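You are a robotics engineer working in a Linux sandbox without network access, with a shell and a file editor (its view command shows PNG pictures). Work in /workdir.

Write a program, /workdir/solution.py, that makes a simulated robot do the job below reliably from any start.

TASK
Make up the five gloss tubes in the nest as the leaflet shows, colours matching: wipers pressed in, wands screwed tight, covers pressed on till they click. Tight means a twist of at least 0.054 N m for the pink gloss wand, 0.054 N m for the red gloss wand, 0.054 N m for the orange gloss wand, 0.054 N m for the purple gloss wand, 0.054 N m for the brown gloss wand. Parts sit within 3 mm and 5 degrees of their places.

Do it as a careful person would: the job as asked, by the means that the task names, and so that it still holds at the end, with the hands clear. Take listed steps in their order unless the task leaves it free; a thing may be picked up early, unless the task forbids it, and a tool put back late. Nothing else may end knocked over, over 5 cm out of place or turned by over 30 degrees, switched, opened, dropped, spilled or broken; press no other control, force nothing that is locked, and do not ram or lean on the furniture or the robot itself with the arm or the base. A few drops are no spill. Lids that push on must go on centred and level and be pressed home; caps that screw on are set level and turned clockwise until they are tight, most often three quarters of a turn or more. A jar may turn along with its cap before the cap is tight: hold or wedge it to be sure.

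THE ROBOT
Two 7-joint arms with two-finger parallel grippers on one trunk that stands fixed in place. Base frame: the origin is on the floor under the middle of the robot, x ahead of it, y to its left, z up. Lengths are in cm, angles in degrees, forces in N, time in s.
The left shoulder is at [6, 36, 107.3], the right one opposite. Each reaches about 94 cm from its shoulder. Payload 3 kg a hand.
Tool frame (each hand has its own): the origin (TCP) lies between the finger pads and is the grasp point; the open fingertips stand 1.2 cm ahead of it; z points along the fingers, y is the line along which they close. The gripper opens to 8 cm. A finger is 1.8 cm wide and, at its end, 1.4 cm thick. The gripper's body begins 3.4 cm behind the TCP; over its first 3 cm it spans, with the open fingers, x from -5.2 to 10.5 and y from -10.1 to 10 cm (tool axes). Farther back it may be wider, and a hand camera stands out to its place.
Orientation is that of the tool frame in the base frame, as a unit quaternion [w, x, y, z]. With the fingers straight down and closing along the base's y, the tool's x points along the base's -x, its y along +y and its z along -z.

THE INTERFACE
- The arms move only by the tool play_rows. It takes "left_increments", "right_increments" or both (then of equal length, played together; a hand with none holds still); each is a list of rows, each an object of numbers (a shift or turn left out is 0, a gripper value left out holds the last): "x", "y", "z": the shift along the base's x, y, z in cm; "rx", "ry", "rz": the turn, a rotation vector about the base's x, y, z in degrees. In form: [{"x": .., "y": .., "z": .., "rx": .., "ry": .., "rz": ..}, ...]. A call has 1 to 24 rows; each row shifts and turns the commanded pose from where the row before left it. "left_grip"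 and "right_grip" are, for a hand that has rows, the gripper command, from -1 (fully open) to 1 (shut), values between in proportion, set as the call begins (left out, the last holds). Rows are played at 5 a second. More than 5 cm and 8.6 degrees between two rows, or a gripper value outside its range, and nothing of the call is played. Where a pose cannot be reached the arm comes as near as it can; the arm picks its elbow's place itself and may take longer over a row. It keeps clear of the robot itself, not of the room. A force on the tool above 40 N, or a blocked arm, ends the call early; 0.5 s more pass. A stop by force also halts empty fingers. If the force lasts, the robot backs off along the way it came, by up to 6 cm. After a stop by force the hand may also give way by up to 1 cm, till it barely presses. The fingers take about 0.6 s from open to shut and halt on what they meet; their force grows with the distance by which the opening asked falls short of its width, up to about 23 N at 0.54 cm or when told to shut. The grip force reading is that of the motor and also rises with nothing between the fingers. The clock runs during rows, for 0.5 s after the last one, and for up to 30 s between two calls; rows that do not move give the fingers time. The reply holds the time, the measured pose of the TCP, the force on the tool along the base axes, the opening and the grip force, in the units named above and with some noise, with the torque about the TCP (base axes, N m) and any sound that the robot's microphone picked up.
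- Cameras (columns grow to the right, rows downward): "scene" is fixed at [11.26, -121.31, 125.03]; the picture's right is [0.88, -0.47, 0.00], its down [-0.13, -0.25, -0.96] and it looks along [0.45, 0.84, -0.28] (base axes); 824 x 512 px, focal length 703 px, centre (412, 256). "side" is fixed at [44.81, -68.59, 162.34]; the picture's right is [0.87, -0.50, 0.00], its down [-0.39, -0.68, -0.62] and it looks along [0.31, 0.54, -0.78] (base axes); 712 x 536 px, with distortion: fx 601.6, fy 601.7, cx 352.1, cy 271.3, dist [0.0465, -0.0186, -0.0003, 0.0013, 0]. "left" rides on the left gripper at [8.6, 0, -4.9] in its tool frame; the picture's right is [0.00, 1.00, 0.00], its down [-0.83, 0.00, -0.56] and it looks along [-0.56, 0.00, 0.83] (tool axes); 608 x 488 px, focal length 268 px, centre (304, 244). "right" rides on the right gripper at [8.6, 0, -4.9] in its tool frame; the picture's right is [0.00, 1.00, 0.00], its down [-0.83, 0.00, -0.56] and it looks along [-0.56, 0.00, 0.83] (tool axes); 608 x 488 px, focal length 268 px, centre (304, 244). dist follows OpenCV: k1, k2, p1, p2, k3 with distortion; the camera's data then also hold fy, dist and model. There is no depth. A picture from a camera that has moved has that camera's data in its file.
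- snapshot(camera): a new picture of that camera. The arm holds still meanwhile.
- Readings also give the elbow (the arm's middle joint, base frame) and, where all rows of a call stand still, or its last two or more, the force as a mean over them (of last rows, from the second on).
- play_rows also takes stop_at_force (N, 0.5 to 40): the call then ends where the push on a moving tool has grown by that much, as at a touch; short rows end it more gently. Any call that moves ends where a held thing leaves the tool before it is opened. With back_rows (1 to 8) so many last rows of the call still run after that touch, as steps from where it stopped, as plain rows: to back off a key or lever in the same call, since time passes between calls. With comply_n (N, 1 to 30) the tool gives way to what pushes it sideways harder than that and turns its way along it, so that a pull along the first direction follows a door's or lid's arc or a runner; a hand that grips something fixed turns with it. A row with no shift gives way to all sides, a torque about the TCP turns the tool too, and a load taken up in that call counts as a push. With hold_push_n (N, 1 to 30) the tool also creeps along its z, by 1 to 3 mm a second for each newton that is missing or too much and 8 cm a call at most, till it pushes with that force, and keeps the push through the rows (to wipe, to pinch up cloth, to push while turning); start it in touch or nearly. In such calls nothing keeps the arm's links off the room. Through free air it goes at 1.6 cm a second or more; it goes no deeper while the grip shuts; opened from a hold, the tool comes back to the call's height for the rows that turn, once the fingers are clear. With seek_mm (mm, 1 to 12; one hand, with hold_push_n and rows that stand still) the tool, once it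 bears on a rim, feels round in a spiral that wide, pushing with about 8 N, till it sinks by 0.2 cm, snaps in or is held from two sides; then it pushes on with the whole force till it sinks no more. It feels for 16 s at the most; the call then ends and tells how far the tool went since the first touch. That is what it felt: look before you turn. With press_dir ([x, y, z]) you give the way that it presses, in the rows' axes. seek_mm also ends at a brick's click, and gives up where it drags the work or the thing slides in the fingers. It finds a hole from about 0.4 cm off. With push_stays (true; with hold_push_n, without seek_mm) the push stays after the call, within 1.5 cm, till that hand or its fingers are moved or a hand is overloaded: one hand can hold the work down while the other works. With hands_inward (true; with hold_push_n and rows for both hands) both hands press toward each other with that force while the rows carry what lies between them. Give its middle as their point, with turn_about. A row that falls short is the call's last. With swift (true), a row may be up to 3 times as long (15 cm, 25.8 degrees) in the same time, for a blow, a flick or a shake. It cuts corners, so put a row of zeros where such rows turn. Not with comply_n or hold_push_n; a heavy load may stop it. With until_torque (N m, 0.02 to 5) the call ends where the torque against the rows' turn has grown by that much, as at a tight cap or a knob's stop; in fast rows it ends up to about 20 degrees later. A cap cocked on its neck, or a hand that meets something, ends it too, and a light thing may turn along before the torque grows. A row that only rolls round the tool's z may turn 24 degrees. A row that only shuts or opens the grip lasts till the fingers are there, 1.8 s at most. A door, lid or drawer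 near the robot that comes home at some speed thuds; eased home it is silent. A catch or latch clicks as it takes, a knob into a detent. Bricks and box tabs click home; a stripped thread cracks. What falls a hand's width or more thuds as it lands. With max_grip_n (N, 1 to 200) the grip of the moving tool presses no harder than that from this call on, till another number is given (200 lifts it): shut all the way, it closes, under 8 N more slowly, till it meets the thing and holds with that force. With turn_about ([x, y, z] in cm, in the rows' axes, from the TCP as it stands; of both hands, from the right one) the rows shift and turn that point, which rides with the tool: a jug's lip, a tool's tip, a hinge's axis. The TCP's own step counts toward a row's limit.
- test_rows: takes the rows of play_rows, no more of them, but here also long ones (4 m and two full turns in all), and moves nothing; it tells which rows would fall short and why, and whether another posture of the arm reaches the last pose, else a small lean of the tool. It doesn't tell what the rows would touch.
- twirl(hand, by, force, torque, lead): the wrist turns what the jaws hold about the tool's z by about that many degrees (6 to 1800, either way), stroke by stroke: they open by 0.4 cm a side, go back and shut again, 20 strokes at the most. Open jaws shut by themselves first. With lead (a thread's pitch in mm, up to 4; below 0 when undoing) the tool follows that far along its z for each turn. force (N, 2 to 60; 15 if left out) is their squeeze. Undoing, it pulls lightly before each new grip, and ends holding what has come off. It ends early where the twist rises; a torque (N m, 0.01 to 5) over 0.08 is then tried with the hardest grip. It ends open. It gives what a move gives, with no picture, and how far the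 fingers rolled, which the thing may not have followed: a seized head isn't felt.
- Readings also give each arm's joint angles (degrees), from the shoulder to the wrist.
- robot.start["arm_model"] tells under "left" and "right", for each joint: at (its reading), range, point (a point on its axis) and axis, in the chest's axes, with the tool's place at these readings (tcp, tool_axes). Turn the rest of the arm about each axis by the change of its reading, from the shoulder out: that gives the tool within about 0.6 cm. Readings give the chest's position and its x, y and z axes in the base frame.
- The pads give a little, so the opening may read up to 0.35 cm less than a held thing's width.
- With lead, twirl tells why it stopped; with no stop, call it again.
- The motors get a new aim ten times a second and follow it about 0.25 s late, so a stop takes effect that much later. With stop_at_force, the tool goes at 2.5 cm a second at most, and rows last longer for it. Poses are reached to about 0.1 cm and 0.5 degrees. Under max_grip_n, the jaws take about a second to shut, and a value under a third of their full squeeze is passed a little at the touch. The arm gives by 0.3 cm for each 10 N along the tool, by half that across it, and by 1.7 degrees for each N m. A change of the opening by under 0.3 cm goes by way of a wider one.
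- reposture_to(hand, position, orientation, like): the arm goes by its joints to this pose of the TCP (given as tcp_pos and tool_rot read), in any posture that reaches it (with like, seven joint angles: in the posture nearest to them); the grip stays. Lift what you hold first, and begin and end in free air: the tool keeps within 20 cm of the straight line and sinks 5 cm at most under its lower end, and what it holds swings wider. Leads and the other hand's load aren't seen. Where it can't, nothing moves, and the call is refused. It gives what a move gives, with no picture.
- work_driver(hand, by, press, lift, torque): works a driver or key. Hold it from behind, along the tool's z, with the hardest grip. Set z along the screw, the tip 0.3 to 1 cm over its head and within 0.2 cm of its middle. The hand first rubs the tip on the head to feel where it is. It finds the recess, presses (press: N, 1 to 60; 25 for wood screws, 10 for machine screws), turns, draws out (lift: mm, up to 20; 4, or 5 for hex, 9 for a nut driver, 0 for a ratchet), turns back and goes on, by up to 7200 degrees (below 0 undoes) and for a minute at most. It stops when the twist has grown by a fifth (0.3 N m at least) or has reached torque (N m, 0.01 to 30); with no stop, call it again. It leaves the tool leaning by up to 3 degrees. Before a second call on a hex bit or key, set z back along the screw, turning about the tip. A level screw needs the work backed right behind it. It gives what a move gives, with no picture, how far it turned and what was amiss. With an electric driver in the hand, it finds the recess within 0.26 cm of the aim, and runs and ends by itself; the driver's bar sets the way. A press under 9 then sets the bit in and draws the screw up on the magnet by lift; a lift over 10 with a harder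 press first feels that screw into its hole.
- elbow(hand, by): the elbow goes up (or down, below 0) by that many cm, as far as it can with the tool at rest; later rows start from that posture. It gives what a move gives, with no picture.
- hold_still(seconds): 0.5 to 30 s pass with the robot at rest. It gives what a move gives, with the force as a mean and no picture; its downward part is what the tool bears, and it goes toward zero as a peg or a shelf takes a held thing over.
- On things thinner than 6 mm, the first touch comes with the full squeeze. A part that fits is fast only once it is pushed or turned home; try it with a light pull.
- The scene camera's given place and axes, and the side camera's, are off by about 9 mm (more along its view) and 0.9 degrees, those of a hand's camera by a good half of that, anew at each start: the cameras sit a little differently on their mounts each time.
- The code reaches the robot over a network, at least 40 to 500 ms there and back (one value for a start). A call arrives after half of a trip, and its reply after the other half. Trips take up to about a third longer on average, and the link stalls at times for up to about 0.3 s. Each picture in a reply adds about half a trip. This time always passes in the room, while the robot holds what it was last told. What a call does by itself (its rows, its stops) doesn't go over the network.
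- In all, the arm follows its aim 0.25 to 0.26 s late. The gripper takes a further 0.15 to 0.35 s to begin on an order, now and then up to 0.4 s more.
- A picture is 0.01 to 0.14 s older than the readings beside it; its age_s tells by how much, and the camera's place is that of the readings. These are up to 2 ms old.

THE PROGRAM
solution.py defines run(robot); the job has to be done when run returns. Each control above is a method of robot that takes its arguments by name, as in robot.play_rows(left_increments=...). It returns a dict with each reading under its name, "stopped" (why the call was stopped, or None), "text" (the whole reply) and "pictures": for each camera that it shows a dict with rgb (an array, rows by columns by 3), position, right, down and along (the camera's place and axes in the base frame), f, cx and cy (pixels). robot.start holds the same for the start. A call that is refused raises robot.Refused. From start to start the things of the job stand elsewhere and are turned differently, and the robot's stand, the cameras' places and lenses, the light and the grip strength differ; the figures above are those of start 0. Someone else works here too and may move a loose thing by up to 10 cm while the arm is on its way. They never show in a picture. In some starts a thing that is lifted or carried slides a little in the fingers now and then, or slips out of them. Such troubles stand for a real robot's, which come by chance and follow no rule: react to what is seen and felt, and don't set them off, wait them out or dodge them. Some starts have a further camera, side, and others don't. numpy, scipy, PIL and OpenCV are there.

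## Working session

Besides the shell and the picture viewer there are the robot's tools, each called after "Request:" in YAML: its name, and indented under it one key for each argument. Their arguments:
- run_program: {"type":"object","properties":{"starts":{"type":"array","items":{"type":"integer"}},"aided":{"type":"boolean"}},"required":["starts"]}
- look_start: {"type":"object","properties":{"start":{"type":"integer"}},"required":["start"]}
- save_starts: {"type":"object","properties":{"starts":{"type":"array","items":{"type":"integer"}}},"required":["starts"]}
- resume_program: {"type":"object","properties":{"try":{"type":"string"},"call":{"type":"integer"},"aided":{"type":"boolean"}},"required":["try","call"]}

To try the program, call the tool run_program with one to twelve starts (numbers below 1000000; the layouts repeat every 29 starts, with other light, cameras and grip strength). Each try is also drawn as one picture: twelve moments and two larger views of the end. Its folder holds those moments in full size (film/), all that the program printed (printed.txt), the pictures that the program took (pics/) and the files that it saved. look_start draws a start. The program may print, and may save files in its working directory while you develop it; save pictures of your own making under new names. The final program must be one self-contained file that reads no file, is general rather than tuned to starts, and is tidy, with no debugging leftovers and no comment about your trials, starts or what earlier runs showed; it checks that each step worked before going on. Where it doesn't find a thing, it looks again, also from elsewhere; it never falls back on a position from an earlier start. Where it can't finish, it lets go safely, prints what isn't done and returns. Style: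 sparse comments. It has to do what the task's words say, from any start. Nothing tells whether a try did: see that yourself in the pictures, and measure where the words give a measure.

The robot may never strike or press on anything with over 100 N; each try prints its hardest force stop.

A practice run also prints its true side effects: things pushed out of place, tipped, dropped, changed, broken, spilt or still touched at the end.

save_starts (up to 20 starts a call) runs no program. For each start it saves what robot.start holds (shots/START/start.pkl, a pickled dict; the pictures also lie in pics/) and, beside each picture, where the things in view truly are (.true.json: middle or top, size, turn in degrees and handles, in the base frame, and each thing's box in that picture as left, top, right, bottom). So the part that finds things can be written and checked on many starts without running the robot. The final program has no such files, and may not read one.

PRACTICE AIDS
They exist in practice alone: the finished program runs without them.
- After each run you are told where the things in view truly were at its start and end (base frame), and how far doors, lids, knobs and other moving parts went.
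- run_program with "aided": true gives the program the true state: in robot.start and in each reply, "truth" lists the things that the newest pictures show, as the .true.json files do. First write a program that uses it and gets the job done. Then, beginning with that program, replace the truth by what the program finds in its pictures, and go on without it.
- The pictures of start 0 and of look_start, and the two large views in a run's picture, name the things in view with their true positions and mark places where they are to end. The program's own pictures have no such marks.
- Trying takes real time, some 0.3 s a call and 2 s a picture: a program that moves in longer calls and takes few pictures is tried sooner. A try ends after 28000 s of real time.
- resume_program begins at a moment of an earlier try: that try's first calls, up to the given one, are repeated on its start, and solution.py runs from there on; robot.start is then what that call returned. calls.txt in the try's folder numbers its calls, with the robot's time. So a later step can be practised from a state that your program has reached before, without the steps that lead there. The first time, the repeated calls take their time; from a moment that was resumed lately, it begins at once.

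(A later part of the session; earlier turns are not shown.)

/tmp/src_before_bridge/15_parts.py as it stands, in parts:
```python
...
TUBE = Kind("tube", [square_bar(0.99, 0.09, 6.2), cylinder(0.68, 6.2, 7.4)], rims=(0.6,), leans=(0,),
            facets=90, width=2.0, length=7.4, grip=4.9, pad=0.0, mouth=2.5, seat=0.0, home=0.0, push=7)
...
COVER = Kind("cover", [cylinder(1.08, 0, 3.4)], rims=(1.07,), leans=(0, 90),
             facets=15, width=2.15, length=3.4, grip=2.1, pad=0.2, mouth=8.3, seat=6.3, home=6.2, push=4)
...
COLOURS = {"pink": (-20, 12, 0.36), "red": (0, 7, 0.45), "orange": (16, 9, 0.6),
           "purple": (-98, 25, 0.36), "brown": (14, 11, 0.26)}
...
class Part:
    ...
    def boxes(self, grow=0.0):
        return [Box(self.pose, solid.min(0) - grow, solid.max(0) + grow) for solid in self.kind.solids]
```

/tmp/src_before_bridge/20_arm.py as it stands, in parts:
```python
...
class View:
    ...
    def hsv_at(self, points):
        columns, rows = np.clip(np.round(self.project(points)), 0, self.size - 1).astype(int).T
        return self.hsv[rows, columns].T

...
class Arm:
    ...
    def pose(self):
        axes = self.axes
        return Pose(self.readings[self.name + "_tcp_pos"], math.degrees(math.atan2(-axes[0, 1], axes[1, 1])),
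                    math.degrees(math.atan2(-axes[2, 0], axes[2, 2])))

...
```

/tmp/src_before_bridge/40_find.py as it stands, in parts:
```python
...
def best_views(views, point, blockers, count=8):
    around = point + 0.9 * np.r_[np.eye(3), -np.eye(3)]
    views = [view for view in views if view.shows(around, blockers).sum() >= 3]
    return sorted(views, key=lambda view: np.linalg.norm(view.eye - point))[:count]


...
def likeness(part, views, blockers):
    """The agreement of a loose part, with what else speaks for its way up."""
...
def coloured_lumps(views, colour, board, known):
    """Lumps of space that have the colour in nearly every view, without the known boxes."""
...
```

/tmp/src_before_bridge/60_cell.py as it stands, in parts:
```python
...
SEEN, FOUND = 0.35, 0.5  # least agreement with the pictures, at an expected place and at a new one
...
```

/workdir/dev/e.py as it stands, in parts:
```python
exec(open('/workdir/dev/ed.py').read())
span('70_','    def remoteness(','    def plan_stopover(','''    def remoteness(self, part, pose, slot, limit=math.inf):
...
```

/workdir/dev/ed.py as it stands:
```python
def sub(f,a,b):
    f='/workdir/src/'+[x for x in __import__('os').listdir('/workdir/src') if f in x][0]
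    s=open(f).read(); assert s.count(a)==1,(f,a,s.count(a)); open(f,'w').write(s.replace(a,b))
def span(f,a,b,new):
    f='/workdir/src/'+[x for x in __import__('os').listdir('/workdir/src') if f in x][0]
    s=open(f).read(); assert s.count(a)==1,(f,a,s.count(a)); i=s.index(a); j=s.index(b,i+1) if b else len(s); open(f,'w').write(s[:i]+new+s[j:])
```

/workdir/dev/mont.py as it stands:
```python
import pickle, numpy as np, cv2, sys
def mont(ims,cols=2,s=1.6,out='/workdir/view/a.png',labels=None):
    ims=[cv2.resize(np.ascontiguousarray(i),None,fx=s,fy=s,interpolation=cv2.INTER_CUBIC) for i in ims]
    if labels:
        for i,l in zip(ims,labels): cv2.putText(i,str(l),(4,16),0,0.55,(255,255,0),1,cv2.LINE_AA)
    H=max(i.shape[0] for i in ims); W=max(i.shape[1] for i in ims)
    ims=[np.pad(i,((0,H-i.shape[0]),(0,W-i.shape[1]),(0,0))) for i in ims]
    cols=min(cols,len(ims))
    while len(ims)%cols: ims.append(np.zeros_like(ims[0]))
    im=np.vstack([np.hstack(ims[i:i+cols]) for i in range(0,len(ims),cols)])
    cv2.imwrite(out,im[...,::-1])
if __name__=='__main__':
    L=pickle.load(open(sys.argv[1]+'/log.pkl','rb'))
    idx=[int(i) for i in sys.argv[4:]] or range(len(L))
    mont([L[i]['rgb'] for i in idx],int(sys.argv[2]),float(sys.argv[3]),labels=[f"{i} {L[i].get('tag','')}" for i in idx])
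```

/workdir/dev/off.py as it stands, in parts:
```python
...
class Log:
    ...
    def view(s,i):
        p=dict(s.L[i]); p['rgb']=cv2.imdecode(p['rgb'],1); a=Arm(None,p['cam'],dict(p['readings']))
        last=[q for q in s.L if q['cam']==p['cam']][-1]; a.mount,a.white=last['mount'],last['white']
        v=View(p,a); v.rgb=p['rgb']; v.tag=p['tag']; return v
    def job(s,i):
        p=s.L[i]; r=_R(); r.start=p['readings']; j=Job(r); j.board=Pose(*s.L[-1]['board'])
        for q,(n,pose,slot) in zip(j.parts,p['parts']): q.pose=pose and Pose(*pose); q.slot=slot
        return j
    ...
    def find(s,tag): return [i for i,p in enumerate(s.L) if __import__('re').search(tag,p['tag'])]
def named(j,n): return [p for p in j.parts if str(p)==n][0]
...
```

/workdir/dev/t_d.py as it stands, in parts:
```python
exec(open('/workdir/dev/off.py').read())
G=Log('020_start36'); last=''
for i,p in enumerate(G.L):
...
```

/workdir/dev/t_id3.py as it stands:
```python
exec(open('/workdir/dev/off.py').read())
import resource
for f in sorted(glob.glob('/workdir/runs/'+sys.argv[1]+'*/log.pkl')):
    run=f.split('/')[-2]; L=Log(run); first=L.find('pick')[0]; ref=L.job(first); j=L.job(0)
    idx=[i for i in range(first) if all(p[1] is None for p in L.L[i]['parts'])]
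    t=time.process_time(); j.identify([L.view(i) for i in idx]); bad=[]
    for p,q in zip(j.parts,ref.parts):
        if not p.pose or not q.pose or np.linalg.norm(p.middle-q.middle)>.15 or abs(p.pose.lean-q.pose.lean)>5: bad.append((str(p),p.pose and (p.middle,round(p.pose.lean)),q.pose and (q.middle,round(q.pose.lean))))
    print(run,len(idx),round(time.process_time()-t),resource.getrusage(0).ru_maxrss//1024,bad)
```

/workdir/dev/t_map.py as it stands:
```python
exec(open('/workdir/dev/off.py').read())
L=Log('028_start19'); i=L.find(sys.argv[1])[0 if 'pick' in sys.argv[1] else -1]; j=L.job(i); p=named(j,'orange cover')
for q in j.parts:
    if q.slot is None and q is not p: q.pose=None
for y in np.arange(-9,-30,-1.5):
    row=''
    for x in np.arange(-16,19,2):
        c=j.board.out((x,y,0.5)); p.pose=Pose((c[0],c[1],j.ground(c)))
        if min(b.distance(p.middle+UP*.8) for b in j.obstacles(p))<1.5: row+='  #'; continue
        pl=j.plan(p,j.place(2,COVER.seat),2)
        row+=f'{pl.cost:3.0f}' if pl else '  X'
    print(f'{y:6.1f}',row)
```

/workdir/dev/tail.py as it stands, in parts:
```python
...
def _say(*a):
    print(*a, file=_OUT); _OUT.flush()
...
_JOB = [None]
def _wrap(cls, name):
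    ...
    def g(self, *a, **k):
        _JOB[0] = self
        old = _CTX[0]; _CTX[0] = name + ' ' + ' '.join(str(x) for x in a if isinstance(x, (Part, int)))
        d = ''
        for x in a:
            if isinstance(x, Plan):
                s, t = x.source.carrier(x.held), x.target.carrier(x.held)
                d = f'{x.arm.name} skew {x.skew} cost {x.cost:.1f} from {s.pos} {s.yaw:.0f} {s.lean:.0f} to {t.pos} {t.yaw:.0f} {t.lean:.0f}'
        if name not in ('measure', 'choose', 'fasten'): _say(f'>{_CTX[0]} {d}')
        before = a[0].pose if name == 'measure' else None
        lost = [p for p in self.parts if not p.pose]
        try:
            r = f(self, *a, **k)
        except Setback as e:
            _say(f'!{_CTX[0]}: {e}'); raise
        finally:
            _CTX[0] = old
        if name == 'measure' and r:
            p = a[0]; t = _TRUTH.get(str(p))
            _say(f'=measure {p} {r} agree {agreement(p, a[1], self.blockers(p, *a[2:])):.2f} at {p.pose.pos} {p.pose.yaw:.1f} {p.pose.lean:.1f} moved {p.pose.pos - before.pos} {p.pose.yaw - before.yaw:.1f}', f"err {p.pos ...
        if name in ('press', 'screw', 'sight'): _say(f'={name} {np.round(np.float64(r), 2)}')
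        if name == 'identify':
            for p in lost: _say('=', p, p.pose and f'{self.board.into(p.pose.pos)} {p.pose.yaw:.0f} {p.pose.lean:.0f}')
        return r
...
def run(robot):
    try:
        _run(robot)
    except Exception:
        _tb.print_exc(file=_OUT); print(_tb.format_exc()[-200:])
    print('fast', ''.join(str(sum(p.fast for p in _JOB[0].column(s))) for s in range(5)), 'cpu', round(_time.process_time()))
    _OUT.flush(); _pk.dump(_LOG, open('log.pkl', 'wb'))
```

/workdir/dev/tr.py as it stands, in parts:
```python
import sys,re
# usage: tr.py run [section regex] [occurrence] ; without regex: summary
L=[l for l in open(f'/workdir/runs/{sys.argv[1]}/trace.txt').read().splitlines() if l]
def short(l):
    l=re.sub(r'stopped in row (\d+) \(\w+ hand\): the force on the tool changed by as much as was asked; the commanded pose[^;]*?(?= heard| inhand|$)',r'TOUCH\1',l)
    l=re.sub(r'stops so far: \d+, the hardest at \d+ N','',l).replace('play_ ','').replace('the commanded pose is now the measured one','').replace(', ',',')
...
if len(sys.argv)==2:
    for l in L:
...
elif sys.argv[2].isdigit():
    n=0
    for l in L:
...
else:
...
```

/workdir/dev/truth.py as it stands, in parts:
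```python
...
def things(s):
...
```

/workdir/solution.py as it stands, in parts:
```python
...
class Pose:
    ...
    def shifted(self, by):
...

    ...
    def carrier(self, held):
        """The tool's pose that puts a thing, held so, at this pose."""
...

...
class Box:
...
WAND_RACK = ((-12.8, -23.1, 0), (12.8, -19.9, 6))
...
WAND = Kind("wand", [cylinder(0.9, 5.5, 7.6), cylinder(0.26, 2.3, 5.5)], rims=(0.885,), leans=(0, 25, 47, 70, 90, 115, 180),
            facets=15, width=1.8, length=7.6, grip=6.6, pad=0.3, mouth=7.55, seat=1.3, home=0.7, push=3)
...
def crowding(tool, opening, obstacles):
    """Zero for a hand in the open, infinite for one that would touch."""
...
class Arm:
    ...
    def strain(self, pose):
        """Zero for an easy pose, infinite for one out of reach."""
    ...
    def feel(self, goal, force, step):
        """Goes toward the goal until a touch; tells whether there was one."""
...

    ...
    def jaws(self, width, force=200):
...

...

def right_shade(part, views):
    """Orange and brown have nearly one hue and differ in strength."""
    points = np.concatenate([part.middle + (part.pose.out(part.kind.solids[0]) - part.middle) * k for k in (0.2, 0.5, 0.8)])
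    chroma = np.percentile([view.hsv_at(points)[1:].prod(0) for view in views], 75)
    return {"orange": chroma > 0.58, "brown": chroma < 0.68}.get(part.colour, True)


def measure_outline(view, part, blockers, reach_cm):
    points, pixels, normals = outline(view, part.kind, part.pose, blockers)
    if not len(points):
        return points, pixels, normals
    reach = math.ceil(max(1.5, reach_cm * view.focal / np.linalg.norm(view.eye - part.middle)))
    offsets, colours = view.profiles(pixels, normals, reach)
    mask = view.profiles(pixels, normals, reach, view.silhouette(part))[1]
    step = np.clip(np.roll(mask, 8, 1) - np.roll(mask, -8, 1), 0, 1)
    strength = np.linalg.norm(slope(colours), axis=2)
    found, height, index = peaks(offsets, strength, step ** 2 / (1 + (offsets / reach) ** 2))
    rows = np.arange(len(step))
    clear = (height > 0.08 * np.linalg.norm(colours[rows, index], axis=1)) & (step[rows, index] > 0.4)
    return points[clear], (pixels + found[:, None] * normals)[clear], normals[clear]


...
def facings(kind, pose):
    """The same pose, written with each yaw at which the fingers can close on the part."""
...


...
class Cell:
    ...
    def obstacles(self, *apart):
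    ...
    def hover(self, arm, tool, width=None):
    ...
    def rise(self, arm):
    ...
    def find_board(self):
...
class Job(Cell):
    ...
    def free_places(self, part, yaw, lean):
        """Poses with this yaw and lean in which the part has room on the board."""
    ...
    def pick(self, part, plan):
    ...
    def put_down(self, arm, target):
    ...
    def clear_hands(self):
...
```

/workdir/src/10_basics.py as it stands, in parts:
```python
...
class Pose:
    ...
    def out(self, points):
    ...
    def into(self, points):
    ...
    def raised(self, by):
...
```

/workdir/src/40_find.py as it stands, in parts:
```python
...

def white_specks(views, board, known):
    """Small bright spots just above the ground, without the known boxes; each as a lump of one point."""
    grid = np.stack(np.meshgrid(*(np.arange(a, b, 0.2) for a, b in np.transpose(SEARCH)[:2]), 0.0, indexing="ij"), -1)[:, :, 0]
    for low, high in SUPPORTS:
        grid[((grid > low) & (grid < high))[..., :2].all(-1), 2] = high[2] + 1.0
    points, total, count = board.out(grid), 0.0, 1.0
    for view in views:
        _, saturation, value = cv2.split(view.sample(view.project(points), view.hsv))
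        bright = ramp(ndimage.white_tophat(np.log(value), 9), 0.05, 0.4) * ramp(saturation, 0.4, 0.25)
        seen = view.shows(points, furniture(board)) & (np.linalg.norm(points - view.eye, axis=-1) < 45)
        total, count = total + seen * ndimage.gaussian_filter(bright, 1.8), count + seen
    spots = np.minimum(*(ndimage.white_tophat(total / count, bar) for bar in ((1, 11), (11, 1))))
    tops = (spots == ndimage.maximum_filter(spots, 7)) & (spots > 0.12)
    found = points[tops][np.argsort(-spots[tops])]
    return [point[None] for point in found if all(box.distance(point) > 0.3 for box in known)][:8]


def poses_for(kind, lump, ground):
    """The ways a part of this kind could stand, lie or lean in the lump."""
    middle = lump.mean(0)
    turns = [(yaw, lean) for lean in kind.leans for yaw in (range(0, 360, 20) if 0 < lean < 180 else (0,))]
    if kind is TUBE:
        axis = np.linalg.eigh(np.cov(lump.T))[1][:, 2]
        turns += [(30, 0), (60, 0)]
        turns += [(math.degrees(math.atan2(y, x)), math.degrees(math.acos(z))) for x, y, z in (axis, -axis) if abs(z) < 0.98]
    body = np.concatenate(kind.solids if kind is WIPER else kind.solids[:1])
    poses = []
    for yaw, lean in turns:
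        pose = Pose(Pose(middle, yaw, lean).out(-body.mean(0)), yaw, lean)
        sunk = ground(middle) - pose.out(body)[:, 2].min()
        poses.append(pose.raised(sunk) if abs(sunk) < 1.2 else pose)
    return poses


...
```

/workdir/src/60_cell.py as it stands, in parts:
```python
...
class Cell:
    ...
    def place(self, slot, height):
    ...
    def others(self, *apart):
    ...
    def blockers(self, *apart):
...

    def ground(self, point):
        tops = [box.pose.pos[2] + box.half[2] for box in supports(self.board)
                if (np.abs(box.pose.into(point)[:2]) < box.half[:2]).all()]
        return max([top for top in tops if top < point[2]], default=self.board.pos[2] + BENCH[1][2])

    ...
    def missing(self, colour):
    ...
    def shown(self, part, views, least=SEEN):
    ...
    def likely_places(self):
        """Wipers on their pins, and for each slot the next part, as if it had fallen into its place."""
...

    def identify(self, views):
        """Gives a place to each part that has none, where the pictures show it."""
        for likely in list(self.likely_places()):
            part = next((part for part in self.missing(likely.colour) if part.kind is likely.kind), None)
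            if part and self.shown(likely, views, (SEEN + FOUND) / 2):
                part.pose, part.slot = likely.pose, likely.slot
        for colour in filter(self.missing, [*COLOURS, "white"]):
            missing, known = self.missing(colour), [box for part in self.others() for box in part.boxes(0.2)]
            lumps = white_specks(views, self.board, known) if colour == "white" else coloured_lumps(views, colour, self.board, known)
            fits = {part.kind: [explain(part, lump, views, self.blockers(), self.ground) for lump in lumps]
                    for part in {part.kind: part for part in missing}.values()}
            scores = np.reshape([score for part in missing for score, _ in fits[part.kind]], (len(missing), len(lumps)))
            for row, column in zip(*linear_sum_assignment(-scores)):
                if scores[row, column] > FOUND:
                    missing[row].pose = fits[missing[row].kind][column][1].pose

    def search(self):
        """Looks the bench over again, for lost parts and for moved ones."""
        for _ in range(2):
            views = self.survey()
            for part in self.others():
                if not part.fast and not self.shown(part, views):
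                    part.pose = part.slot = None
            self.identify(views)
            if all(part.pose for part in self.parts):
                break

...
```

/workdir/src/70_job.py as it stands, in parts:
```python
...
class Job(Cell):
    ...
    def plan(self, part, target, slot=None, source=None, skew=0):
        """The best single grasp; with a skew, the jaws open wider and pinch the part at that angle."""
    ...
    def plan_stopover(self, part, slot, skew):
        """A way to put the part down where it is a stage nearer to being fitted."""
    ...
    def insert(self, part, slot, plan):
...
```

```bash
cd /workdir && grep -E '^= .* None' runs/028_start*/trace.txt; cat > /tmp/t5.py <<'EOF'
exec(open('/workdir/dev/off.py').read())
import resource, cProfile, pstats, tracemalloc
print(resource.getrusage(0).ru_maxrss//1024)
L=Log(sys.argv[1]); j=L.job(0); tracemalloc.start(); V=[L.view(i) for i in range(18)]
_e=explain
def explain(part,lump,views,bl,g):
    s,b=_e(part,lump,views,bl,g)
    if part.kind is TUBE and part.colour in('orange','brown'):
        vs=best_views(views,lump.mean(0),bl)
        points = np.concatenate([b.middle + (b.pose.out(b.kind.solids[0]) - b.middle) * k for k in (0.2, 0.5, 0.8)])
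        print(part,len(lump),lump.mean(0),np.ptp(lump,axis=0),round(s,2),b.middle,round(b.pose.lean),len(vs),vs and (round(likeness(b,vs,bl),2),np.percentile([view.hsv_at(points)[1:].prod(0) for view in vs], 75).round(2)))
    return s,b
cProfile.run('j.identify(V)','/tmp/p'+sys.argv[1]); print([x>>20 for x in tracemalloc.get_traced_memory()])
if len(sys.argv)>2: pstats.Stats('/tmp/p'+sys.argv[1]).sort_stats('cumtime').print_stats(16)
EOF
(OMP_NUM_THREADS=1 python /tmp/t5.py 028_start19 1 > /tmp/m1 2>&1 &  OMP_NUM_THREADS=1 python /tmp/t5.py 028_start5 > /tmp/m2 2>&1; wait; cat /tmp/m1 /tmp/m2 | cut -c1-170)
```

```text
runs/028_start19/trace.txt:= orange tube None
runs/028_start19/trace.txt:= brown tube None
runs/028_start5/trace.txt:= brown tube None
92
orange tube 537 [44.48  3.71 79.8 ] [3.  7.  7.5] 0.33 [44.46  4.   78.95] 0 8 (0.33, np.float32(0.97))
orange tube 416 [ 41.6  -52.39  80.69] [6.5 5.  8. ] 0.2 [ 41.9  -52.15  80.71] 144 3 (0.2, np.float32(0.86))
orange tube 172 [ 57.04 -17.49  78.01] [2.5 2.  4. ] 0.36 [ 57.05 -17.62  78.95] 0 8 (0.36, np.float32(2.18))
orange tube 93 [ 65.33 -22.38  83.38] [2.5 2.  2.5] 0.24 [ 64.84 -22.16  83.38] 0 6 (0.24, np.float32(1.6))
orange tube 61 [ 55.   -27.48  78.38] [1.  2.  3.5] 0.0 [ 54.64 -27.29  78.95] 0 8 (0.16, np.float32(0.3))
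orange tube 40 [ 55.49 -22.44  83.25] [1.  1.5 2. ] 0.0 [ 56.03 -22.49  83.26] 0 8 (0.14, np.float32(0.27))
orange tube 38 [ 35.56 -53.46  76.63] [2.  1.5 2. ] 0.18 [ 35.42 -53.93  76.75] 41 3 (0.18, np.float32(1.08))
orange tube 19 [54.7  -1.   79.99] [0.5 3.  0.5] 0.3 [54.82 -1.   80.49] 89 8 (0.3, np.float32(1.62))
brown tube 745 [44.33  3.17 79.76] [3.5 7.5 9. ] 0.0 [44.31  3.03 79.97] 59 8 (0.27, np.float32(0.8))
brown tube 415 [ 41.61 -52.38  80.68] [6.5 5.  8. ] 0.0 [ 41.53 -52.3   80.53] 36 3 (0.18, np.float32(0.88))
brown tube 93 [ 54.96 -27.49  78.24] [1.5 2.5 4. ] 0.29 [ 55.17 -27.26  78.95] 0 8 (0.29, np.float32(0.29))
brown tube 54 [ 35.74 -53.28  76.64] [1.5 2.  2.5] 0.0 [ 35.78 -53.55  77.68] 143 3 (0.19, np.float32(1.06))
brown tube 50 [ 55.51 -22.51  83.2 ] [1. 2. 2.] 0.15 [ 55.43 -22.68  82.77] 19 8 (0.15, np.float32(0.27))
brown tube 42 [77.11 -8.7  80.87] [1.5 4.  1.5] 0.29 [77.78 -9.04 80.76] 99 8 (0.29, np.float32(0.6))
brown tube 37 [77.92  6.21 82.41] [2. 2. 3.] 0.29 [77.99  6.34 82.41] 0 6 (0.29, np.float32(0.65))
brown tube 31 [54.82 -0.94 80.06] [1.5 3.  0.5] 0.0 [54.82 -0.57 80.48] 90 8 (0.32, np.float32(1.59))
[158, 204]
Tue Dec 22 23:25:33 2026    /tmp/p028_start19

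         25448093 function calls (25440638 primitive calls) in 131.502 seconds

   Ordered by: cumulative time
   List reduced from 341 to 16 due to restriction <16>

   ncalls  tottime  percall  cumtime  percall filename:lineno(function)
        1    0.000    0.000  131.502  131.502 {built-in method builtins.exec}
        1    0.000    0.000  131.501  131.501 <string>:1(<module>)
        1    0.013    0.013  131.501  131.501 /workdir/src/60_cell.py:147(identify)
       81    0.017    0.000  128.001    1.580 /tmp/t5.py:6(explain)
       81    0.032    0.000  127.069    1.569 /workdir/src/40_find.py:243(explain)
    25211   10.326    0.000   80.628    0.003 /workdir/src/40_find.py:12(outline)
      385    0.904    0.002   69.630    0.181 /workdir/src/40_find.py:119(fit_part)
    30267    8.863    0.000   54.326    0.002 /workdir/src/20_arm.py:32(shows)
     3519    1.243    0.000   53.325    0.015 /workdir/src/40_find.py:43(agreement)
    10564    1.613    0.000   48.078    0.005 /workdir/src/40_find.py:89(measure_outline)
       81    0.005    0.000   43.317    0.535 {method 'sort' of 'list' objects}
     3108    0.043    0.000   43.312    0.014 /workdir/src/40_find.py:250(<lambda>)
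   734935   22.849    0.000   38.388    0.000 /workdir/src/10_basics.py:98(hides)
    34752    1.556    0.000   11.750    0.000 /workdir/src/40_find.py:127(misfit)
  2191415   10.516    0.000   10.516    0.000 {method 'reduce' of 'numpy.ufunc' objects}
      401    0.008    0.000    9.718    0.024 /workdir/src/40_find.py:73(likeness)


92
orange tube 811 [ 35.37 -67.33  80.69] [11.   5.5 10. ] 0.0 [ 35.46 -67.3   80.5 ] 136 4 (0.1, np.float32(0.42))
orange tube 363 [ 35.01 -27.73  79.49] [2.  3.  8.5] 0.86 [ 35.01 -27.74  78.97] 0 8 (0.86, np.float32(1.08))
orange tube 172 [ 56.96 -50.64  77.74] [2.5 3.  5. ] 0.68 [ 57.24 -50.9   76.17] 165 8 (0.68, np.float32(1.6))
orange tube 79 [40.68  8.93 80.69] [1.5 2.  4.5] 0.0 [40.9   8.9  80.69] 0 8 (0.2, np.float32(0.2))
orange tube 72 [ 40.64 -53.14  76.4 ] [1.5 3.  2.5] 0.0 [ 40.68 -53.13  76.4 ] 0 8 (0.18, np.float32(0.41))
orange tube 70 [ 60.53 -37.45  83.16] [2.5 2.  2. ] 0.2 [ 61.02 -37.79  83.16] 0 8 (0.2, np.float32(1.8))
orange tube 35 [ 50.52 -37.43  83.18] [1. 1. 2.] 0.0 [ 49.97 -37.54  83.18] 0 8 (0.09, np.float32(0.31))
orange tube 19 [ 49.69 -15.93  79.98] [0.5 3.  0.5] 0.33 [ 49.81 -16.87  80.39] 90 8 (0.33, np.float32(1.51))
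brown tube 673 [ 35.59 -67.43  80.47] [10.5  5.5 10. ] 0.1 [ 35.55 -67.53  80.06] 135 4 (0.1, np.float32(0.52))
brown tube 148 [40.68  8.99 80.36] [1.5 2.5 6.5] 0.38 [40.85  8.75 80.36] 0 8 (0.38, np.float32(0.19))
brown tube 96 [ 40.72 -53.16  76.41] [1.5 3.5 2.5] 0.25 [ 40.77 -53.4   76.41] 0 8 (0.25, np.float32(0.39))
brown tube 47 [ 71.91 -24.25  80.92] [2.  3.5 1.5] 0.29 [ 72.31 -24.2   80.94] 77 8 (0.29, np.float32(0.42))
brown tube 43 [ 50.5  -37.43  83.21] [1. 2. 2.] 0.15 [ 50.34 -37.54  82.65] 169 8 (0.15, np.float32(0.29))
brown tube 27 [73.1  -9.22 82.27] [2.5 2.  3.5] 0.0 [73.77 -8.95 82.27] 0 6 (0.28, np.float32(0.67))
brown tube 26 [ 49.74 -15.93  80.08] [0.5 3.  0.5] 0.0 [ 49.81 -16.84  80.38] 90 8 (0.38, np.float32(1.55))
brown tube 15 [ 70.11 -12.09  84.28] [1.5 1.  2. ] 0.22 [ 70.07 -12.37  84.28] 0 3 (0.22, np.float32(0.26))
[158, 204]
```

```bash
cd /workdir && cat > /tmp/t6.py <<'EOF'
import sys; sys.path.insert(0,'dev')
from truth import things
import numpy as np, collections
C=collections.Counter(); P=[]
for s in range(29):
    T=things(s); r=[t for t in T if t['name']=='red gloss wand']
    if not r: print(s,'no wand'); continue
    b=np.array([r[0]['centre'][0]+10,r[0]['centre'][1]+21.5,0])
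    for t in T:
        k=t['name'].split()[-1]; C[k,t['centre'][2],t.get('tilt')]+=1
        if k in('tube','cover'): P.append((s,k,*(np.array(t['centre'])-b)))
print(sorted(C.items(),key=str))
for k in('tube','cover'):
    A=np.array([p[2:] for p in P if p[1]==k]); print(k,len(A),A.min(0),A.max(0))
print([ (p[0],round(p[2],1),round(p[3],1)) for p in P if p[1]=='tube' and abs(p[3]-21.5)<4.5 and abs(p[2])<14])
print([ (p[0],round(p[2],1),round(p[3],1)) for p in P if p[1]=='cover' and abs(p[3]+30)<1.5 and abs(p[2])<12])
EOF
python /tmp/t6.py | sed 's/np.float64//g'
```

```text
[(('cover', 76.1, 90), 5), (('cover', 76.7, 0), 28), (('cover', 77.6, 0), 54), (('tube', 76.0, 90), 3), (('tube', 78.1, 51), 2), (('tube', 78.1, 52), 1), (('tube', 78.7, 0), 30), (('tube', 79.6, 0), 109), (('wand', 80.2, 0), 116), (('wiper', 77.7, 0), 116)]
tube 145 [-18.7 -11.8  76. ] [19.  42.1 79.6]
cover 87 [-19.4 -43.4  76.1] [24.6  2.8 77.6]
[(1, (-4.1), (25.6)), (3, (13.8), (19.9)), (5, (-9.8), (24.7)), (7, (-2.5), (25.5)), (11, (9.7), (18.4)), (13, (5.9), (18.4)), (16, (8.5), (17.6)), (16, (-7.0), (24.7)), (17, (1.6), (17.4)), (18, (-13.7), (24.0))]
[(1, (-8.2), (-30.9))]
```

```bash
cd /workdir && cat > /tmp/e6.py <<'EOF'
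exec(open('/workdir/dev/ed.py').read())
sub('40_','''        sunk = ground(middle) - pose.out(body)[:, 2].min()
        poses.append(pose.raised(sunk) if abs(sunk) < 1.2 else pose)''','''        heights = pose.out(body)[:, 2]
        sunk = ground(middle) - heights.min()
        poses.append(pose.raised(sunk) if abs(sunk) < max(1.2, 0.4 * np.ptp(heights)) else pose)''')
sub('40_','def white_specks(','''def ends(lump):
    """What lies at either end of a lump that may be two parts side by side."""
    along = lump[:, :2] @ np.linalg.eigh(np.cov(lump[:, :2].T))[1][:, 1]
    return [lump[along < along.min() + 2.3], lump[along > along.max() - 2.3]] if np.ptp(along) > 3.2 else [lump]


def white_specks(''')
span('60_','    def identify(self, views):','    def search(self):','''    def match(self, missing, lumps, views):
        fits = {part.kind: [explain(part, lump, views, self.blockers(), self.ground) for lump in lumps]
                for part in {part.kind: part for part in missing}.values()}
        scores = np.reshape([score for part in missing for score, _ in fits[part.kind]], (len(missing), len(lumps)))
        for row, column in zip(*linear_sum_assignment(-np.maximum(scores, FOUND))):
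            if scores[row, column] > FOUND:
                missing[row].pose = fits[missing[row].kind][column][1].pose

    def identify(self, views):
        """Gives a place to each part that has none, where the pictures show it."""
        for likely in list(self.likely_places()):
            part = next((part for part in self.missing(likely.colour) if part.kind is likely.kind), None)
            if part and self.shown(likely, views, (SEEN + FOUND) / 2):
                part.pose, part.slot = likely.pose, likely.slot
        for pieces in (lambda lump: [lump], ends):
            for colour in filter(self.missing, COLOURS):
                lumps = coloured_lumps(views, colour, self.board, self.taken())
                self.match(self.missing(colour), [piece for lump in lumps for piece in pieces(lump)], views)
        if self.missing("white"):
            self.match(self.missing("white"), white_specks(views, self.board, self.taken()), views)

''')
sub('60_','''    def ground(self, point):''','''    def taken(self):
        return [box for part in self.others() for box in part.boxes(0.2)]

    def ground(self, point):''')
EOF
python /tmp/e6.py; cat > /tmp/t7.py <<'EOF'
exec(open('/workdir/dev/off.py').read())
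L=Log('020_start36'); idx=L.find('survey')[-16:]; j=L.job(idx[0]); p=named(j,'orange cover')
for q in j.parts:
    q.fast=q.slot is not None
j.identify([L.view(i) for i in idx]); print(p.pose and (j.board.into(p.middle),p.pose.lean))
t=time.time(); pl=j.plan(p,j.place(2,COVER.seat),2) or j.plan_stopover(p,2,0); print(time.time()-t,pl and (pl.cost,pl.arm.name,pl.way,[(x.pos,x.yaw,x.lean) for x in pl.tools]))
EOF
(OMP_NUM_THREADS=1 python dev/t_id3.py 028 > /tmp/m1 2>&1 &  (OMP_NUM_THREADS=1 python /tmp/t7.py; sed -i 's/np.arange(-9,-30,-1.5)/np.arange(-17.5,-26,-1)/; s/p.middle+UP\*.8/p.middle/' dev/t_map.py; timeout 400 python -u dev/t_map.py survey ) > /tmp/m2 2>&1; wait; cat /tmp/m1 /tmp/m2)
```

```text
028_start11 18 39 382 []
028_start12 18 42 417 []
028_start14 18 44 417 []
028_start16 18 48 417 []
028_start17 18 37 417 []
028_start19 18 35 417 [('brown tube', (array([43.89,  0.4 , 78.95]), 0), (array([43.59,  1.17, 79.  ]), 14))]
028_start27 18 32 417 []
028_start42 18 31 417 []
028_start5 18 35 417 []
028_start54 18 40 417 []
None
Traceback (most recent call last):
  File "/tmp/t7.py", line 6, in <module>
    t=time.time(); pl=j.plan(p,j.place(2,COVER.seat),2) or j.plan_stopover(p,2,0); print(time.time()-t,pl and (pl.cost,pl.arm.name,pl.way,[(x.pos,x.yaw,x.lean) for x in pl.tools]))
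                      ~~~~~~^^^^^^^^^^^^^^^^^^^^^^^^^^^
  File "/workdir/src/70_job.py", line 21, in plan
    taken, target = replace(part, pose=skewed(part.kind, source or part.pose, skew)), skewed(part.kind, target, skew)
                                       ~~~~~~^^^^^^^^^^^^^^^^^^^^^^^^^^^^^^^^^^^^^^
  File "/workdir/src/50_plan.py", line 34, in skewed
    pivot = pose.out((kind.length / 2 if skew == 90 else kind.grip) * UP)
            ^^^^^^^^
AttributeError: 'NoneType' object has no attribute 'out'
 -17.5   #  2  3  3  3  3  3  3  5  6  5  3  3  3  3  2  #  3
 -18.5   #  4  #  5  5  5  5  5  4  5  5  5  5  5  #  4  #  4
 -19.5   1  #  #  X  8  8  8  9  X  X  X  9  8  X  #  #  1  5
 -20.5   #  #  #  X  X  X  X  X  X  X  X  X  X  X  #  #  1  3
 -21.5   #  #  #  X  X 21 21 21 21 21 21 21  X  X  #  #  #  3
 -22.5   #  #  #  X 16 13 13 13 13 13 13 13 16  X  #  #  1  4
 -23.5   #  #  # 22  8  8  8  8  8  8  8  8  8 22  #  #  #  3
 -24.5   #  4  #  5  5  5  5  5  4  5  5  5  5  5  #  4  #  1
 -25.5   #  2  3  3  3  3  3  3  2  3  3  3  3  3  3  2  1  1
```

```bash
cd /workdir && cat > /tmp/t7.py <<'EOF'
exec(open('/workdir/dev/off.py').read())
L=Log('020_start36'); idx=L.find('survey')[-16:]; j=L.job(idx[0]); p=named(j,'orange cover')
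print([str(q) for q in j.parts if not q.pose])
_e=explain
def explain(part,lump,views,bl,g):
    s,b=_e(part,lump,views,bl,g); vs=best_views(views,lump.mean(0),bl)
    points = np.concatenate([b.middle + (b.pose.out(b.kind.solids[0]) - b.middle) * k for k in (0.2, 0.5, 0.8)])
    print(part,len(lump),j.board.into(lump.mean(0)),np.ptp(lump,axis=0),round(s,2),j.board.into(b.middle),round(b.pose.lean),len(vs),vs and (round(likeness(b,vs,bl),2),np.percentile([view.hsv_at(points)[1:].prod(0) for view in vs], 75).round(2),np.percentile([view.hsv_at(points)[1] for view in vs], 75).round(2)))
    return s,b
V=[L.view(i) for i in idx]
j.match([p],coloured_lumps(V,'orange',j.board,j.taken()),V)
EOF
python /tmp/t7.py; cat > /tmp/t8.py <<'EOF'
exec(open('/workdir/dev/off.py').read())
import collections; D=collections.defaultdict(list)
for f in sorted(glob.glob('/workdir/runs/0[12][078]*/log.pkl')):
    run=f.split('/')[-2]
    if run<'017': continue
    L=Log(run); first=L.find('pick')[0]; j=L.job(first); V=[L.view(i) for i in range(18)]
    for b in j.others():
        if b.colour in('orange','brown'):
            vs=best_views(V,b.middle,j.blockers(b)); points = np.concatenate([b.middle + (b.pose.out(b.kind.solids[0]) - b.middle) * k for k in (0.2, 0.5, 0.8)])
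            H=np.concatenate([v.hsv_at(points) for v in vs],1)
            D[str(b)].append([np.percentile(H[1]*H[2],75),np.percentile(H[1],75)])
for k,v in D.items(): print(k,len(v),np.percentile(v,[0,10,50,90,100],axis=0).T.ravel())
EOF
python /tmp/t8.py
```

```text
['orange cover']
orange cover 592 [-11.24 -51.52   6.69] [6.5 4.5 6. ] 0.14 [-11.41 -51.21   6.7 ] 0 3 (0.14, np.float32(1.44), np.float32(0.91))
orange cover 146 [ -9.66 -22.09   1.88] [2. 3. 3.] 0.0 [ -9.7  -22.36   1.71] 0 6 (0.94, np.float32(0.52), np.float32(0.95))
orange cover 30 [-14.73 -52.45   8.55] [1.5 1.5 2. ] 0.25 [-14.84 -52.05   8.37] 90 2 (0.25, np.float32(1.69), np.float32(0.92))
orange cover 29 [-0.45 -0.22  4.45] [1.5 3.  2. ] 0.0 [-0.3  -0.1   3.52] 99 8 (0.4, np.float32(2.19), np.float32(0.89))
orange cover 17 [22.74  6.65  6.41] [2.5 1.5 2.5] 0.0 [23.59  6.85  6.42] 0 8 (0.52, np.float32(0.8), np.float32(0.92))
orange tube 32 [1.07 1.15 1.38 1.82 2.8  0.94 0.94 0.96 0.96 0.97]
brown tube 32 [0.13 0.14 0.17 0.24 0.3  0.61 0.69 0.71 0.74 0.78]
orange wand 32 [1.58 1.95 2.18 2.44 2.66 0.95 0.95 0.96 0.96 0.97]
brown wand 32 [0.25 0.27 0.31 0.36 0.38 0.69 0.7  0.72 0.74 0.75]
orange cover 32 [1.34 1.56 2.28 2.85 3.07 0.93 0.94 0.95 0.96 0.96]
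brown cover 32 [0.21 0.26 0.33 0.41 0.53 0.64 0.67 0.72 0.76 0.79]
```

```bash
cd /workdir && cat > /tmp/e7.py <<'EOF'
exec(open('/workdir/dev/ed.py').read())
span('40_','def right_shade(','def measure_outline','''def right_shade(part, views):
    """Orange and brown have nearly one hue; orange is the purer and the brighter."""
    points = np.concatenate([part.middle + (part.pose.out(part.kind.solids[0]) - part.middle) * k for k in (0.2, 0.5, 0.8)])
    _, saturation, value = np.percentile(np.hstack([view.hsv_at(points) for view in views]), 75, axis=1)
    vividness = 10 * (saturation - 0.86) + math.log(value)
    return {"orange": vividness > -0.2, "brown": vividness < 0.2}.get(part.colour, True)


''')
EOF
python /tmp/e7.py; sed -i 's/D\[str(b)\].append.*/D[str(b)].append([10*(np.percentile(H[1],75)-.86)+np.log(np.percentile(H[2],75))])/' /tmp/t8.py; python /tmp/t8.py; python /tmp/t7.py | head -3
cat > dev/under_tail.py <<'EOF'
def _work(self):
    _JOB[0] = self
    self.identify(self.find_board())
    rng = np.random.default_rng(int(self.board.pos[0] * 1000))
    for p in self.parts:   # make room: two wands go to the nest
        if p.kind is WAND:
            slot = list(COLOURS).index(p.colour); plan = self.plan(p, self.place(slot, 0.2), slot) or self.plan(p, self.place(slot, 1.3), slot)
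            self.pick(p, plan); self.put_down(plan.arm, Pose(self.place(slot, 0.1).pos, plan.target.yaw)); p.fast = True
    for n in range(2):
        for _ in range(60):
            p = rng.choice([q for q in self.others() if q.kind is COVER and q.pose.lean == 0])
            spot = Pose(self.board.out((rng.uniform(-8, 8), rng.choice((-21.7, -22.5, -23.3, -19.6)), 0.0)))
            back = self.plan(p, next(self.free_places(p, 0, 0)), source=spot)
            if not back: continue
            opts = [f for f in facings(COVER, p.pose) if back.arm.strain(f.carrier(back.held)) + crowding(f.carrier(back.held), back.opening, self.obstacles(p) + [Box(self.board, *WAND_RACK)]) < 4]
            if opts: break
        src = min(opts, key=lambda f: back.arm.strain(f.carrier(back.held)))
        _say('!UNDER', self.board.into(spot.pos)); a = back.arm
        self.pick(p, replace(back, source=src, way=np.zeros(3)))
        tool = back.source.carrier(a.held); self.hover(a, tool.shifted(back.way))
        a.feel(tool.shifted(back.way).raised(.4), 5, .5); a.feel(tool.raised(.4), 5, .3); a.feel(tool.raised(-.2), 3, .1)
        a.load = None; a.jaws(3.05); a.feel(tool.shifted(back.way), 5, .3); self.rise(a); p.pose = None
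        self.search()
        try:
            plan = next(filter(None, (self.plan(p, t) for t in self.free_places(p, 0, 0))))
            self.pick(p, plan); self.put_down(plan.arm, plan.target)
        except Setback as e:
            print(e); self.clear_hands(); self.search()
Job.work = _work
Job.finish = lambda self: None
EOF
cat src/*.py dev/tail.py dev/under_tail.py > solution.py
```

```text
orange tube 32 [1.05 1.14 1.35 1.67 2.07]
brown tube 32 [-3.84 -3.12 -2.7  -2.3  -1.56]
orange wand 32 [1.48 1.7  1.8  1.95 2.08]
brown wand 32 [-2.49 -2.34 -2.03 -1.84 -1.7 ]
orange cover 32 [1.29 1.41 1.8  1.99 2.09]
brown cover 32 [-3.2  -2.66 -2.24 -1.35 -1.11]
['orange cover']
orange cover 592 [-11.24 -51.52   6.69] [6.5 4.5 6. ] 0.14 [-11.41 -51.21   6.7 ] 0 3 (0.14, np.float32(1.44), np.float32(0.91))
orange cover 146 [ -9.66 -22.09   1.88] [2. 3. 3.] 0.94 [ -9.7  -22.36   1.71] 180 6 (0.9, np.float32(0.52), np.float32(0.95))
```

Request:
run_program:
  starts: [12,16,11]
  aided: true

```text
start 12: the program ran to its end; ended at 758 s after 394 calls; force stops 0; side effects: none; picture: runs/029_start12/film.png
truly, at the start (base frame, cm): pink gloss tube middle [47.6, -9.5, 79.6], turned 164.0 degrees; red gloss tube middle [43.6, 37.7, 78.7], turned -133.0 degrees; orange gloss tube middle [65.6, 7.7, 79.6], turned -169.0 degrees; purple gloss tube middle [64.9, 13.6, 79.6], turned 164.0 degrees; brown gloss tube middle [48.6, 13.2, 79.6], turned -42.0 degrees; wiper middle [45.5, 28.5, 77.7], turned 90.0 degrees; pink gloss wand middle [60.5, -22.5, 80.2], turned 90.0 degrees; pink cover middle [49.5, -4.9, 77.6], turned -82.0 degrees; wiper middle [50.5, 28.5, 77.7], turned 90.0 degrees; red gloss wand middle [45.5, -22.5, 80.2], turned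 90.0 degrees; red cover middle [43.3, -39.7, 76.7], turned -155.0 degrees; wiper middle [55.5, 28.5, 77.7], turned 90.0 degrees; orange gloss wand middle [65.5, -22.5, 80.2], turned 90.0 degrees; orange cover middle [44.0, -14.9, 77.6], turned 71.0 degrees; wiper middle [60.5, 28.5, 77.7], turned 90.0 degrees; purple gloss wand middle [50.5, -22.5, 80.2], turned 90.0 degrees
truly, at the end (base frame, cm): pink gloss tube middle [47.6, -9.5, 79.6], turned 164.0 degrees; red gloss tube middle [43.6, 37.7, 78.7], turned -133.0 degrees; orange gloss tube middle [65.6, 7.7, 79.6], turned -169.0 degrees; purple gloss tube middle [64.9, 13.6, 79.6], turned 164.0 degrees; brown gloss tube middle [48.6, 13.2, 79.6], turned -42.0 degrees; wiper middle [45.5, 28.5, 77.7], turned 90.0 degrees; pink gloss wand middle [58.5, 8.0, 79.4], turned 152.0 degrees; pink cover middle [49.5, -4.9, 77.6], turned -82.0 degrees; wiper middle [50.5, 28.5, 77.7], turned 90.0 degrees; red gloss wand middle [57.8, 2.7, 79.8], turned -157.0 degrees; red cover middle [44.4, -4.8, 77.6], turned -4.0 degrees; wiper middle [55.5, 28.5, 77.7], turned 90.0 degrees; orange gloss wand middle [56.2, -3.4, 79.7], turned 143.0 degrees; orange cover middle [44.6, 3.1, 77.6], turned 156.0 degrees; wiper middle [60.5, 28.5, 77.7], turned 90.0 degrees; purple gloss wand middle [57.6, -7.3, 79.8], turned 131.0 degrees
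fast 00000 cpu 68

start 16: the program ran to its end; ended at 693 s after 388 calls; force stops 0; side effects: none; picture: runs/029_start16/film.png
truly, at the start (base frame, cm): pink gloss tube middle [48.5, 28.7, 79.6], turned 103.0 degrees; red gloss tube middle [37.1, 12.9, 78.7], turned -53.0 degrees; orange gloss tube middle [64.0, 21.6, 79.6], turned -15.0 degrees; purple gloss tube middle [65.2, -5.9, 79.6], turned 25.0 degrees; brown gloss tube middle [59.7, 38.5, 79.6], turned 156.0 degrees; wiper middle [45.5, 33.5, 77.7], turned 90.0 degrees; pink gloss wand middle [60.5, -17.5, 80.2], turned 90.0 degrees; pink cover middle [60.5, -28.8, 77.6], turned -175.0 degrees; wiper middle [50.5, 33.5, 77.7], turned 90.0 degrees; red gloss wand middle [45.5, -17.5, 80.2], turned 90.0 degrees; red cover middle [79.6, -27.4, 76.7], turned 79.0 degrees; wiper middle [55.5, 33.5, 77.7], turned 90.0 degrees; orange gloss wand middle [65.5, -17.5, 80.2], turned 90.0 degrees; orange cover middle [60.4, -21.9, 77.6], turned -85.0 degrees; wiper middle [60.5, 33.5, 77.7], turned 90.0 degrees; purple gloss wand middle [50.5, -17.5, 80.2], turned 90.0 degrees
truly, at the end (base frame, cm): pink gloss tube middle [48.5, 28.7, 79.6], turned 103.0 degrees; red gloss tube middle [37.1, 12.9, 78.7], turned -53.0 degrees; orange gloss tube middle [64.0, 21.6, 79.6], turned -15.0 degrees; purple gloss tube middle [65.2, -5.9, 79.6], turned 25.0 degrees; brown gloss tube middle [59.7, 38.5, 79.6], turned 156.0 degrees; wiper middle [45.5, 33.5, 77.7], turned 90.0 degrees; pink gloss wand middle [58.5, 15.0, 79.4], turned 127.0 degrees; pink cover middle [44.5, 8.1, 77.6], turned 96.0 degrees; wiper middle [50.5, 33.5, 77.7], turned 90.0 degrees; red gloss wand middle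 [58.6, 7.9, 79.5], turned 150.0 degrees; red cover middle [79.6, -27.4, 76.7], turned 79.0 degrees; wiper middle [55.5, 33.5, 77.7], turned 90.0 degrees; orange gloss wand middle [57.6, 2.7, 79.8], turned 139.0 degrees; orange cover middle [44.8, 0.1, 77.6], turned -88.0 degrees; wiper middle [60.5, 33.5, 77.7], turned 90.0 degrees; purple gloss wand middle [57.2, -2.3, 79.8], turned 118.0 degrees
fast 00000 cpu 74

start 11: the program ran to its end; ended at 680 s after 432 calls; force stops 0; side effects: none; picture: runs/029_start11/film.png
truly, at the start (base frame, cm): pink gloss tube middle [51.9, 2.5, 78.7], turned -112.0 degrees; red gloss tube middle [73.3, 33.0, 79.6], turned -84.0 degrees; orange gloss tube middle [80.2, 17.4, 79.6], turned -105.0 degrees; purple gloss tube middle [62.1, 1.7, 79.6], turned -4.0 degrees; brown gloss tube middle [55.3, 23.7, 79.6], turned 138.0 degrees; wiper middle [60.5, 28.5, 77.7], turned 90.0 degrees; pink gloss wand middle [75.5, -22.5, 80.2], turned 90.0 degrees; pink cover middle [51.3, -3.7, 76.7], turned 118.0 degrees; wiper middle [65.5, 28.5, 77.7], turned 90.0 degrees; red gloss wand middle [60.5, -22.5, 80.2], turned 90.0 degrees; red cover middle [72.2, -32.5, 77.6], turned 68.0 degrees; wiper middle [70.5, 28.5, 77.7], turned 90.0 degrees; orange gloss wand middle [80.5, -22.5, 80.2], turned 90.0 degrees; orange cover middle [64.6, -13.0, 77.6], turned -19.0 degrees; wiper middle [75.5, 28.5, 77.7], turned 90.0 degrees; purple gloss wand middle [65.5, -22.5, 80.2], turned 90.0 degrees
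truly, at the end (base frame, cm): pink gloss tube middle [51.9, 2.5, 78.7], turned -112.0 degrees; red gloss tube middle [73.3, 33.0, 79.6], turned -84.0 degrees; orange gloss tube middle [80.2, 17.4, 79.6], turned -105.0 degrees; purple gloss tube middle [62.1, 1.7, 79.6], turned -4.0 degrees; brown gloss tube middle [55.3, 23.7, 79.6], turned 138.0 degrees; wiper middle [60.5, 28.5, 77.7], turned 90.0 degrees; pink gloss wand middle [79.1, 7.9, 76.8], turned -172.0 degrees; pink cover middle [51.3, -3.7, 76.7], turned 118.0 degrees; wiper middle [65.5, 28.5, 77.7], turned 90.0 degrees; red gloss wand middle [62.4, -1.2, 76.8], turned 116.0 degrees; red cover middle [72.2, -32.5, 77.6], turned 68.0 degrees; wiper middle [70.5, 28.5, 77.7], turned 90.0 degrees; orange gloss wand middle [73.3, -2.3, 79.7], turned 168.0 degrees; orange cover middle [63.5, -5.0, 77.6], turned -94.0 degrees; wiper middle [75.5, 28.5, 77.7], turned 90.0 degrees; purple gloss wand middle [72.7, -5.7, 80.5], turned 120.0 degrees
it slipped out of the fingers
fast 00000 cpu 68
```

```bash
cd /workdir; for s in 12 16 11; do echo == $s; W=150 python dev/tr.py 029_start$s | sed -n '/UNDER/,$p' | grep -vE '^>(survey|identify|search|put_down)'; done; grep -B9 'slipped' runs/029_start11/trace.txt | cut -c1-220 | head -24
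```

```text
== 12
!UNDER [4.18 -22.5 0.]
>pick orange cover right skew 0 cost 12.7 from [43.1 -14.63 78.86] 345 -28 to [44.27 2.14 79.02] 75 -28
=measure orange cover True agree 0.97 at [43.99 -14.85 75.85] 0.0 0.0 moved [-0.01 0.02 0.01] 0.0 err [-0.01 0.05 -0.05]
>pick orange cover right skew 0 cost 12.7 from [59.72 -24.43 78.87] 90 -28 to [44.27 2.14 79.02] 75 -28
=measure orange cover True agree 0.98 at [59.69 -23.54 75.86] 0.0 0.0 moved [-0.03 -0.05 0.01] 0.0 err [-0.01 -0.04 -0.04]
!UNDER [-6.07 -19.6 0.]
>pick red cover right skew 0 cost 8.6 from [43.91 -39.55 78.21] 15 10 to [43.92 -4.79 79.27] 165 10
=measure red cover True agree 0.85 at [43.32 -39.67 74.95] 0.0 0.0 moved [0. 0.05 0.] 0.0 err [0.02 0.03 -0.05]
>pick red cover right skew 0 cost 8.8 from [49.47 -20.03 79.1] 90 10 to [43.92 -4.79 79.27] 165 10
=measure red cover True agree 0.83 at [49.47 -20.7 75.84] 0.0 0.0 moved [0. -0.06 0.] 0.0 err [-0.03 -0.1 -0.06]
== 16
!UNDER [-7.81 -21.7 0.]
>pick pink cover right skew 0 cost 18.6 from [61.41 -29.34 78.73] 330 36 to [43.99 7.11 78.89] 240 36
=measure pink cover True agree 0.89 at [60.5 -28.83 75.85] 0.0 0.0 moved [0.01 -0.02 -0.] 0.0 err [0. -0.03 -0.05]
>pick pink cover right skew 0 cost 18.6 from [47.77 -18.64 78.74] 270 36 to [43.99 7.11 78.89] 240 36
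=measure pink cover True agree 0.86 at [47.74 -17.55 75.87] 0.0 0.0 moved [-0.03 0.03 0.01] 0.0 err [-0.06 0.05 -0.03]
!UNDER [-1.41 -23.3 0.]
>pick orange cover right skew 0 cost 8.4 from [60.23 -22.5 79.12] 75 -10 to [44.51 -0.58 79.27] 90 -10
=measure orange cover True agree 0.93 at [60.37 -21.95 75.86] 0.0 0.0 moved [-0.02 -0.04 0.] 0.0 err [-0.03 -0.05 -0.04]
>pick orange cover right skew 0 cost 8.7 from [54.14 -19.15 78.71] 90 -28 to [44.52 0.07 78.87] 75 -28
=measure orange cover True agree 0.98 at [54.1 -19.23 75.86] 0.0 0.0 moved [-0.04 -0.03 0.01] 0.0 err [0. -0.03 -0.04]
== 11
!UNDER [-7.69 -19.6 0.]
>pick orange cover right skew 0 cost 9.0 from [64.89 -12.45 79.11] 60 10 to [64.11 -5.13 79.28] 345 10
=measure orange cover True agree 0.97 at [64.57 -13.02 75.85] 0.0 0.0 moved [-0.02 -0.04 -0.] 0.0 err [-0.03 -0.02 -0.05]
>pick orange cover right skew 0 cost 8.9 from [62.79 -19.83 79.12] 90 10 to [64.11 -5.13 79.28] 345 10
=measure orange cover True agree 0.92 at [62.82 -20.46 75.85] 0.0 0.0 moved [0.04 -0.01 -0.] 0.0 err [0.02 0.04 -0.05]
!UNDER [-6.86 -22.5 0.]
>pick brown cover right skew 0 cost 13.9 from [60.83 -27.94 78.88] 45 -28 to [59.05 -5.79 79.03] 60 -28
=measure brown cover True agree 0.90 at [61.44 -27.31 75.87] 0.0 0.0 moved [-0.06 -0.03 0.01] 0.0 
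>pick brown cover right skew 0 cost 13.9 from [63.77 -24.21 78.88] 90 -28 to [59.05 -5.79 79.03] 60 -28
=measure brown cover True agree 0.82 at [63.72 -23.32 75.85] 0.0 0.0 moved [-0.05 -0.06 -0.01] 0.0 
!pick brown cover: it slipped out of the fingers
=measure brown cover True agree 0.82 at [ 63.72 -23.32  75.85] 0.0 0.0 moved [-0.05 -0.06 -0.01] 0.0 
   #369 t589.4 r play_ 3 [] [ 63.81 -26.41  86.84] 89.9 -28.1 F[0.1, 0.1, -0.6] T-0.01 o2.98 
   #370 t593.2 r play_ 16 [5] [ 63.58 -26.42  79.59] 89.9 -28.1 F[-0.8, -0.4, -0.4] T0.01 o2.98 
   #371 t594.8 r play_ 5 [5] [ 63.61 -26.44  79.03] 89.9 -28.1 F[-0.2, 0.3, -0.1] T0.01 o2.98 
   #372 t597.8 r play_ 12 [5] [ 63.57 -24.33  78.79] 89.9 -28.1 F[0.2, 0.3, -1.0] T-0.06 o2.98 
   #373 t601.0 r play_ 6 [7, 1.0] [ 63.59 -24.34  78.79] 90.0 -28.2 F[2.0, 0.1, 2.5] T-0.04 o2.15 
   #374 t602.8 r play_ 6 [200] [ 63.58 -24.35  78.79] 90.0 -28.2 F[-0.3, 0.6, -0.2] T0.01 o2.08 
   #375 t606.0 r play_ 12 [] [ 63.72 -26.36  79.96] 89.9 -28.2 F[-0.2, 0.6, -0.4] T-0.04 o2.08 
   #376 t608.2 r play_ 9 [] [ 63.6  -26.43  89.46] 90.0 -28.1 F[-0.5, -0.4, 0.5] T-0.01 o0.0 stopped in row 8 (right hand): the held thing left the tool; the commanded pose is now the measured one 
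!pick brown cover: it slipped out of the fingers
```

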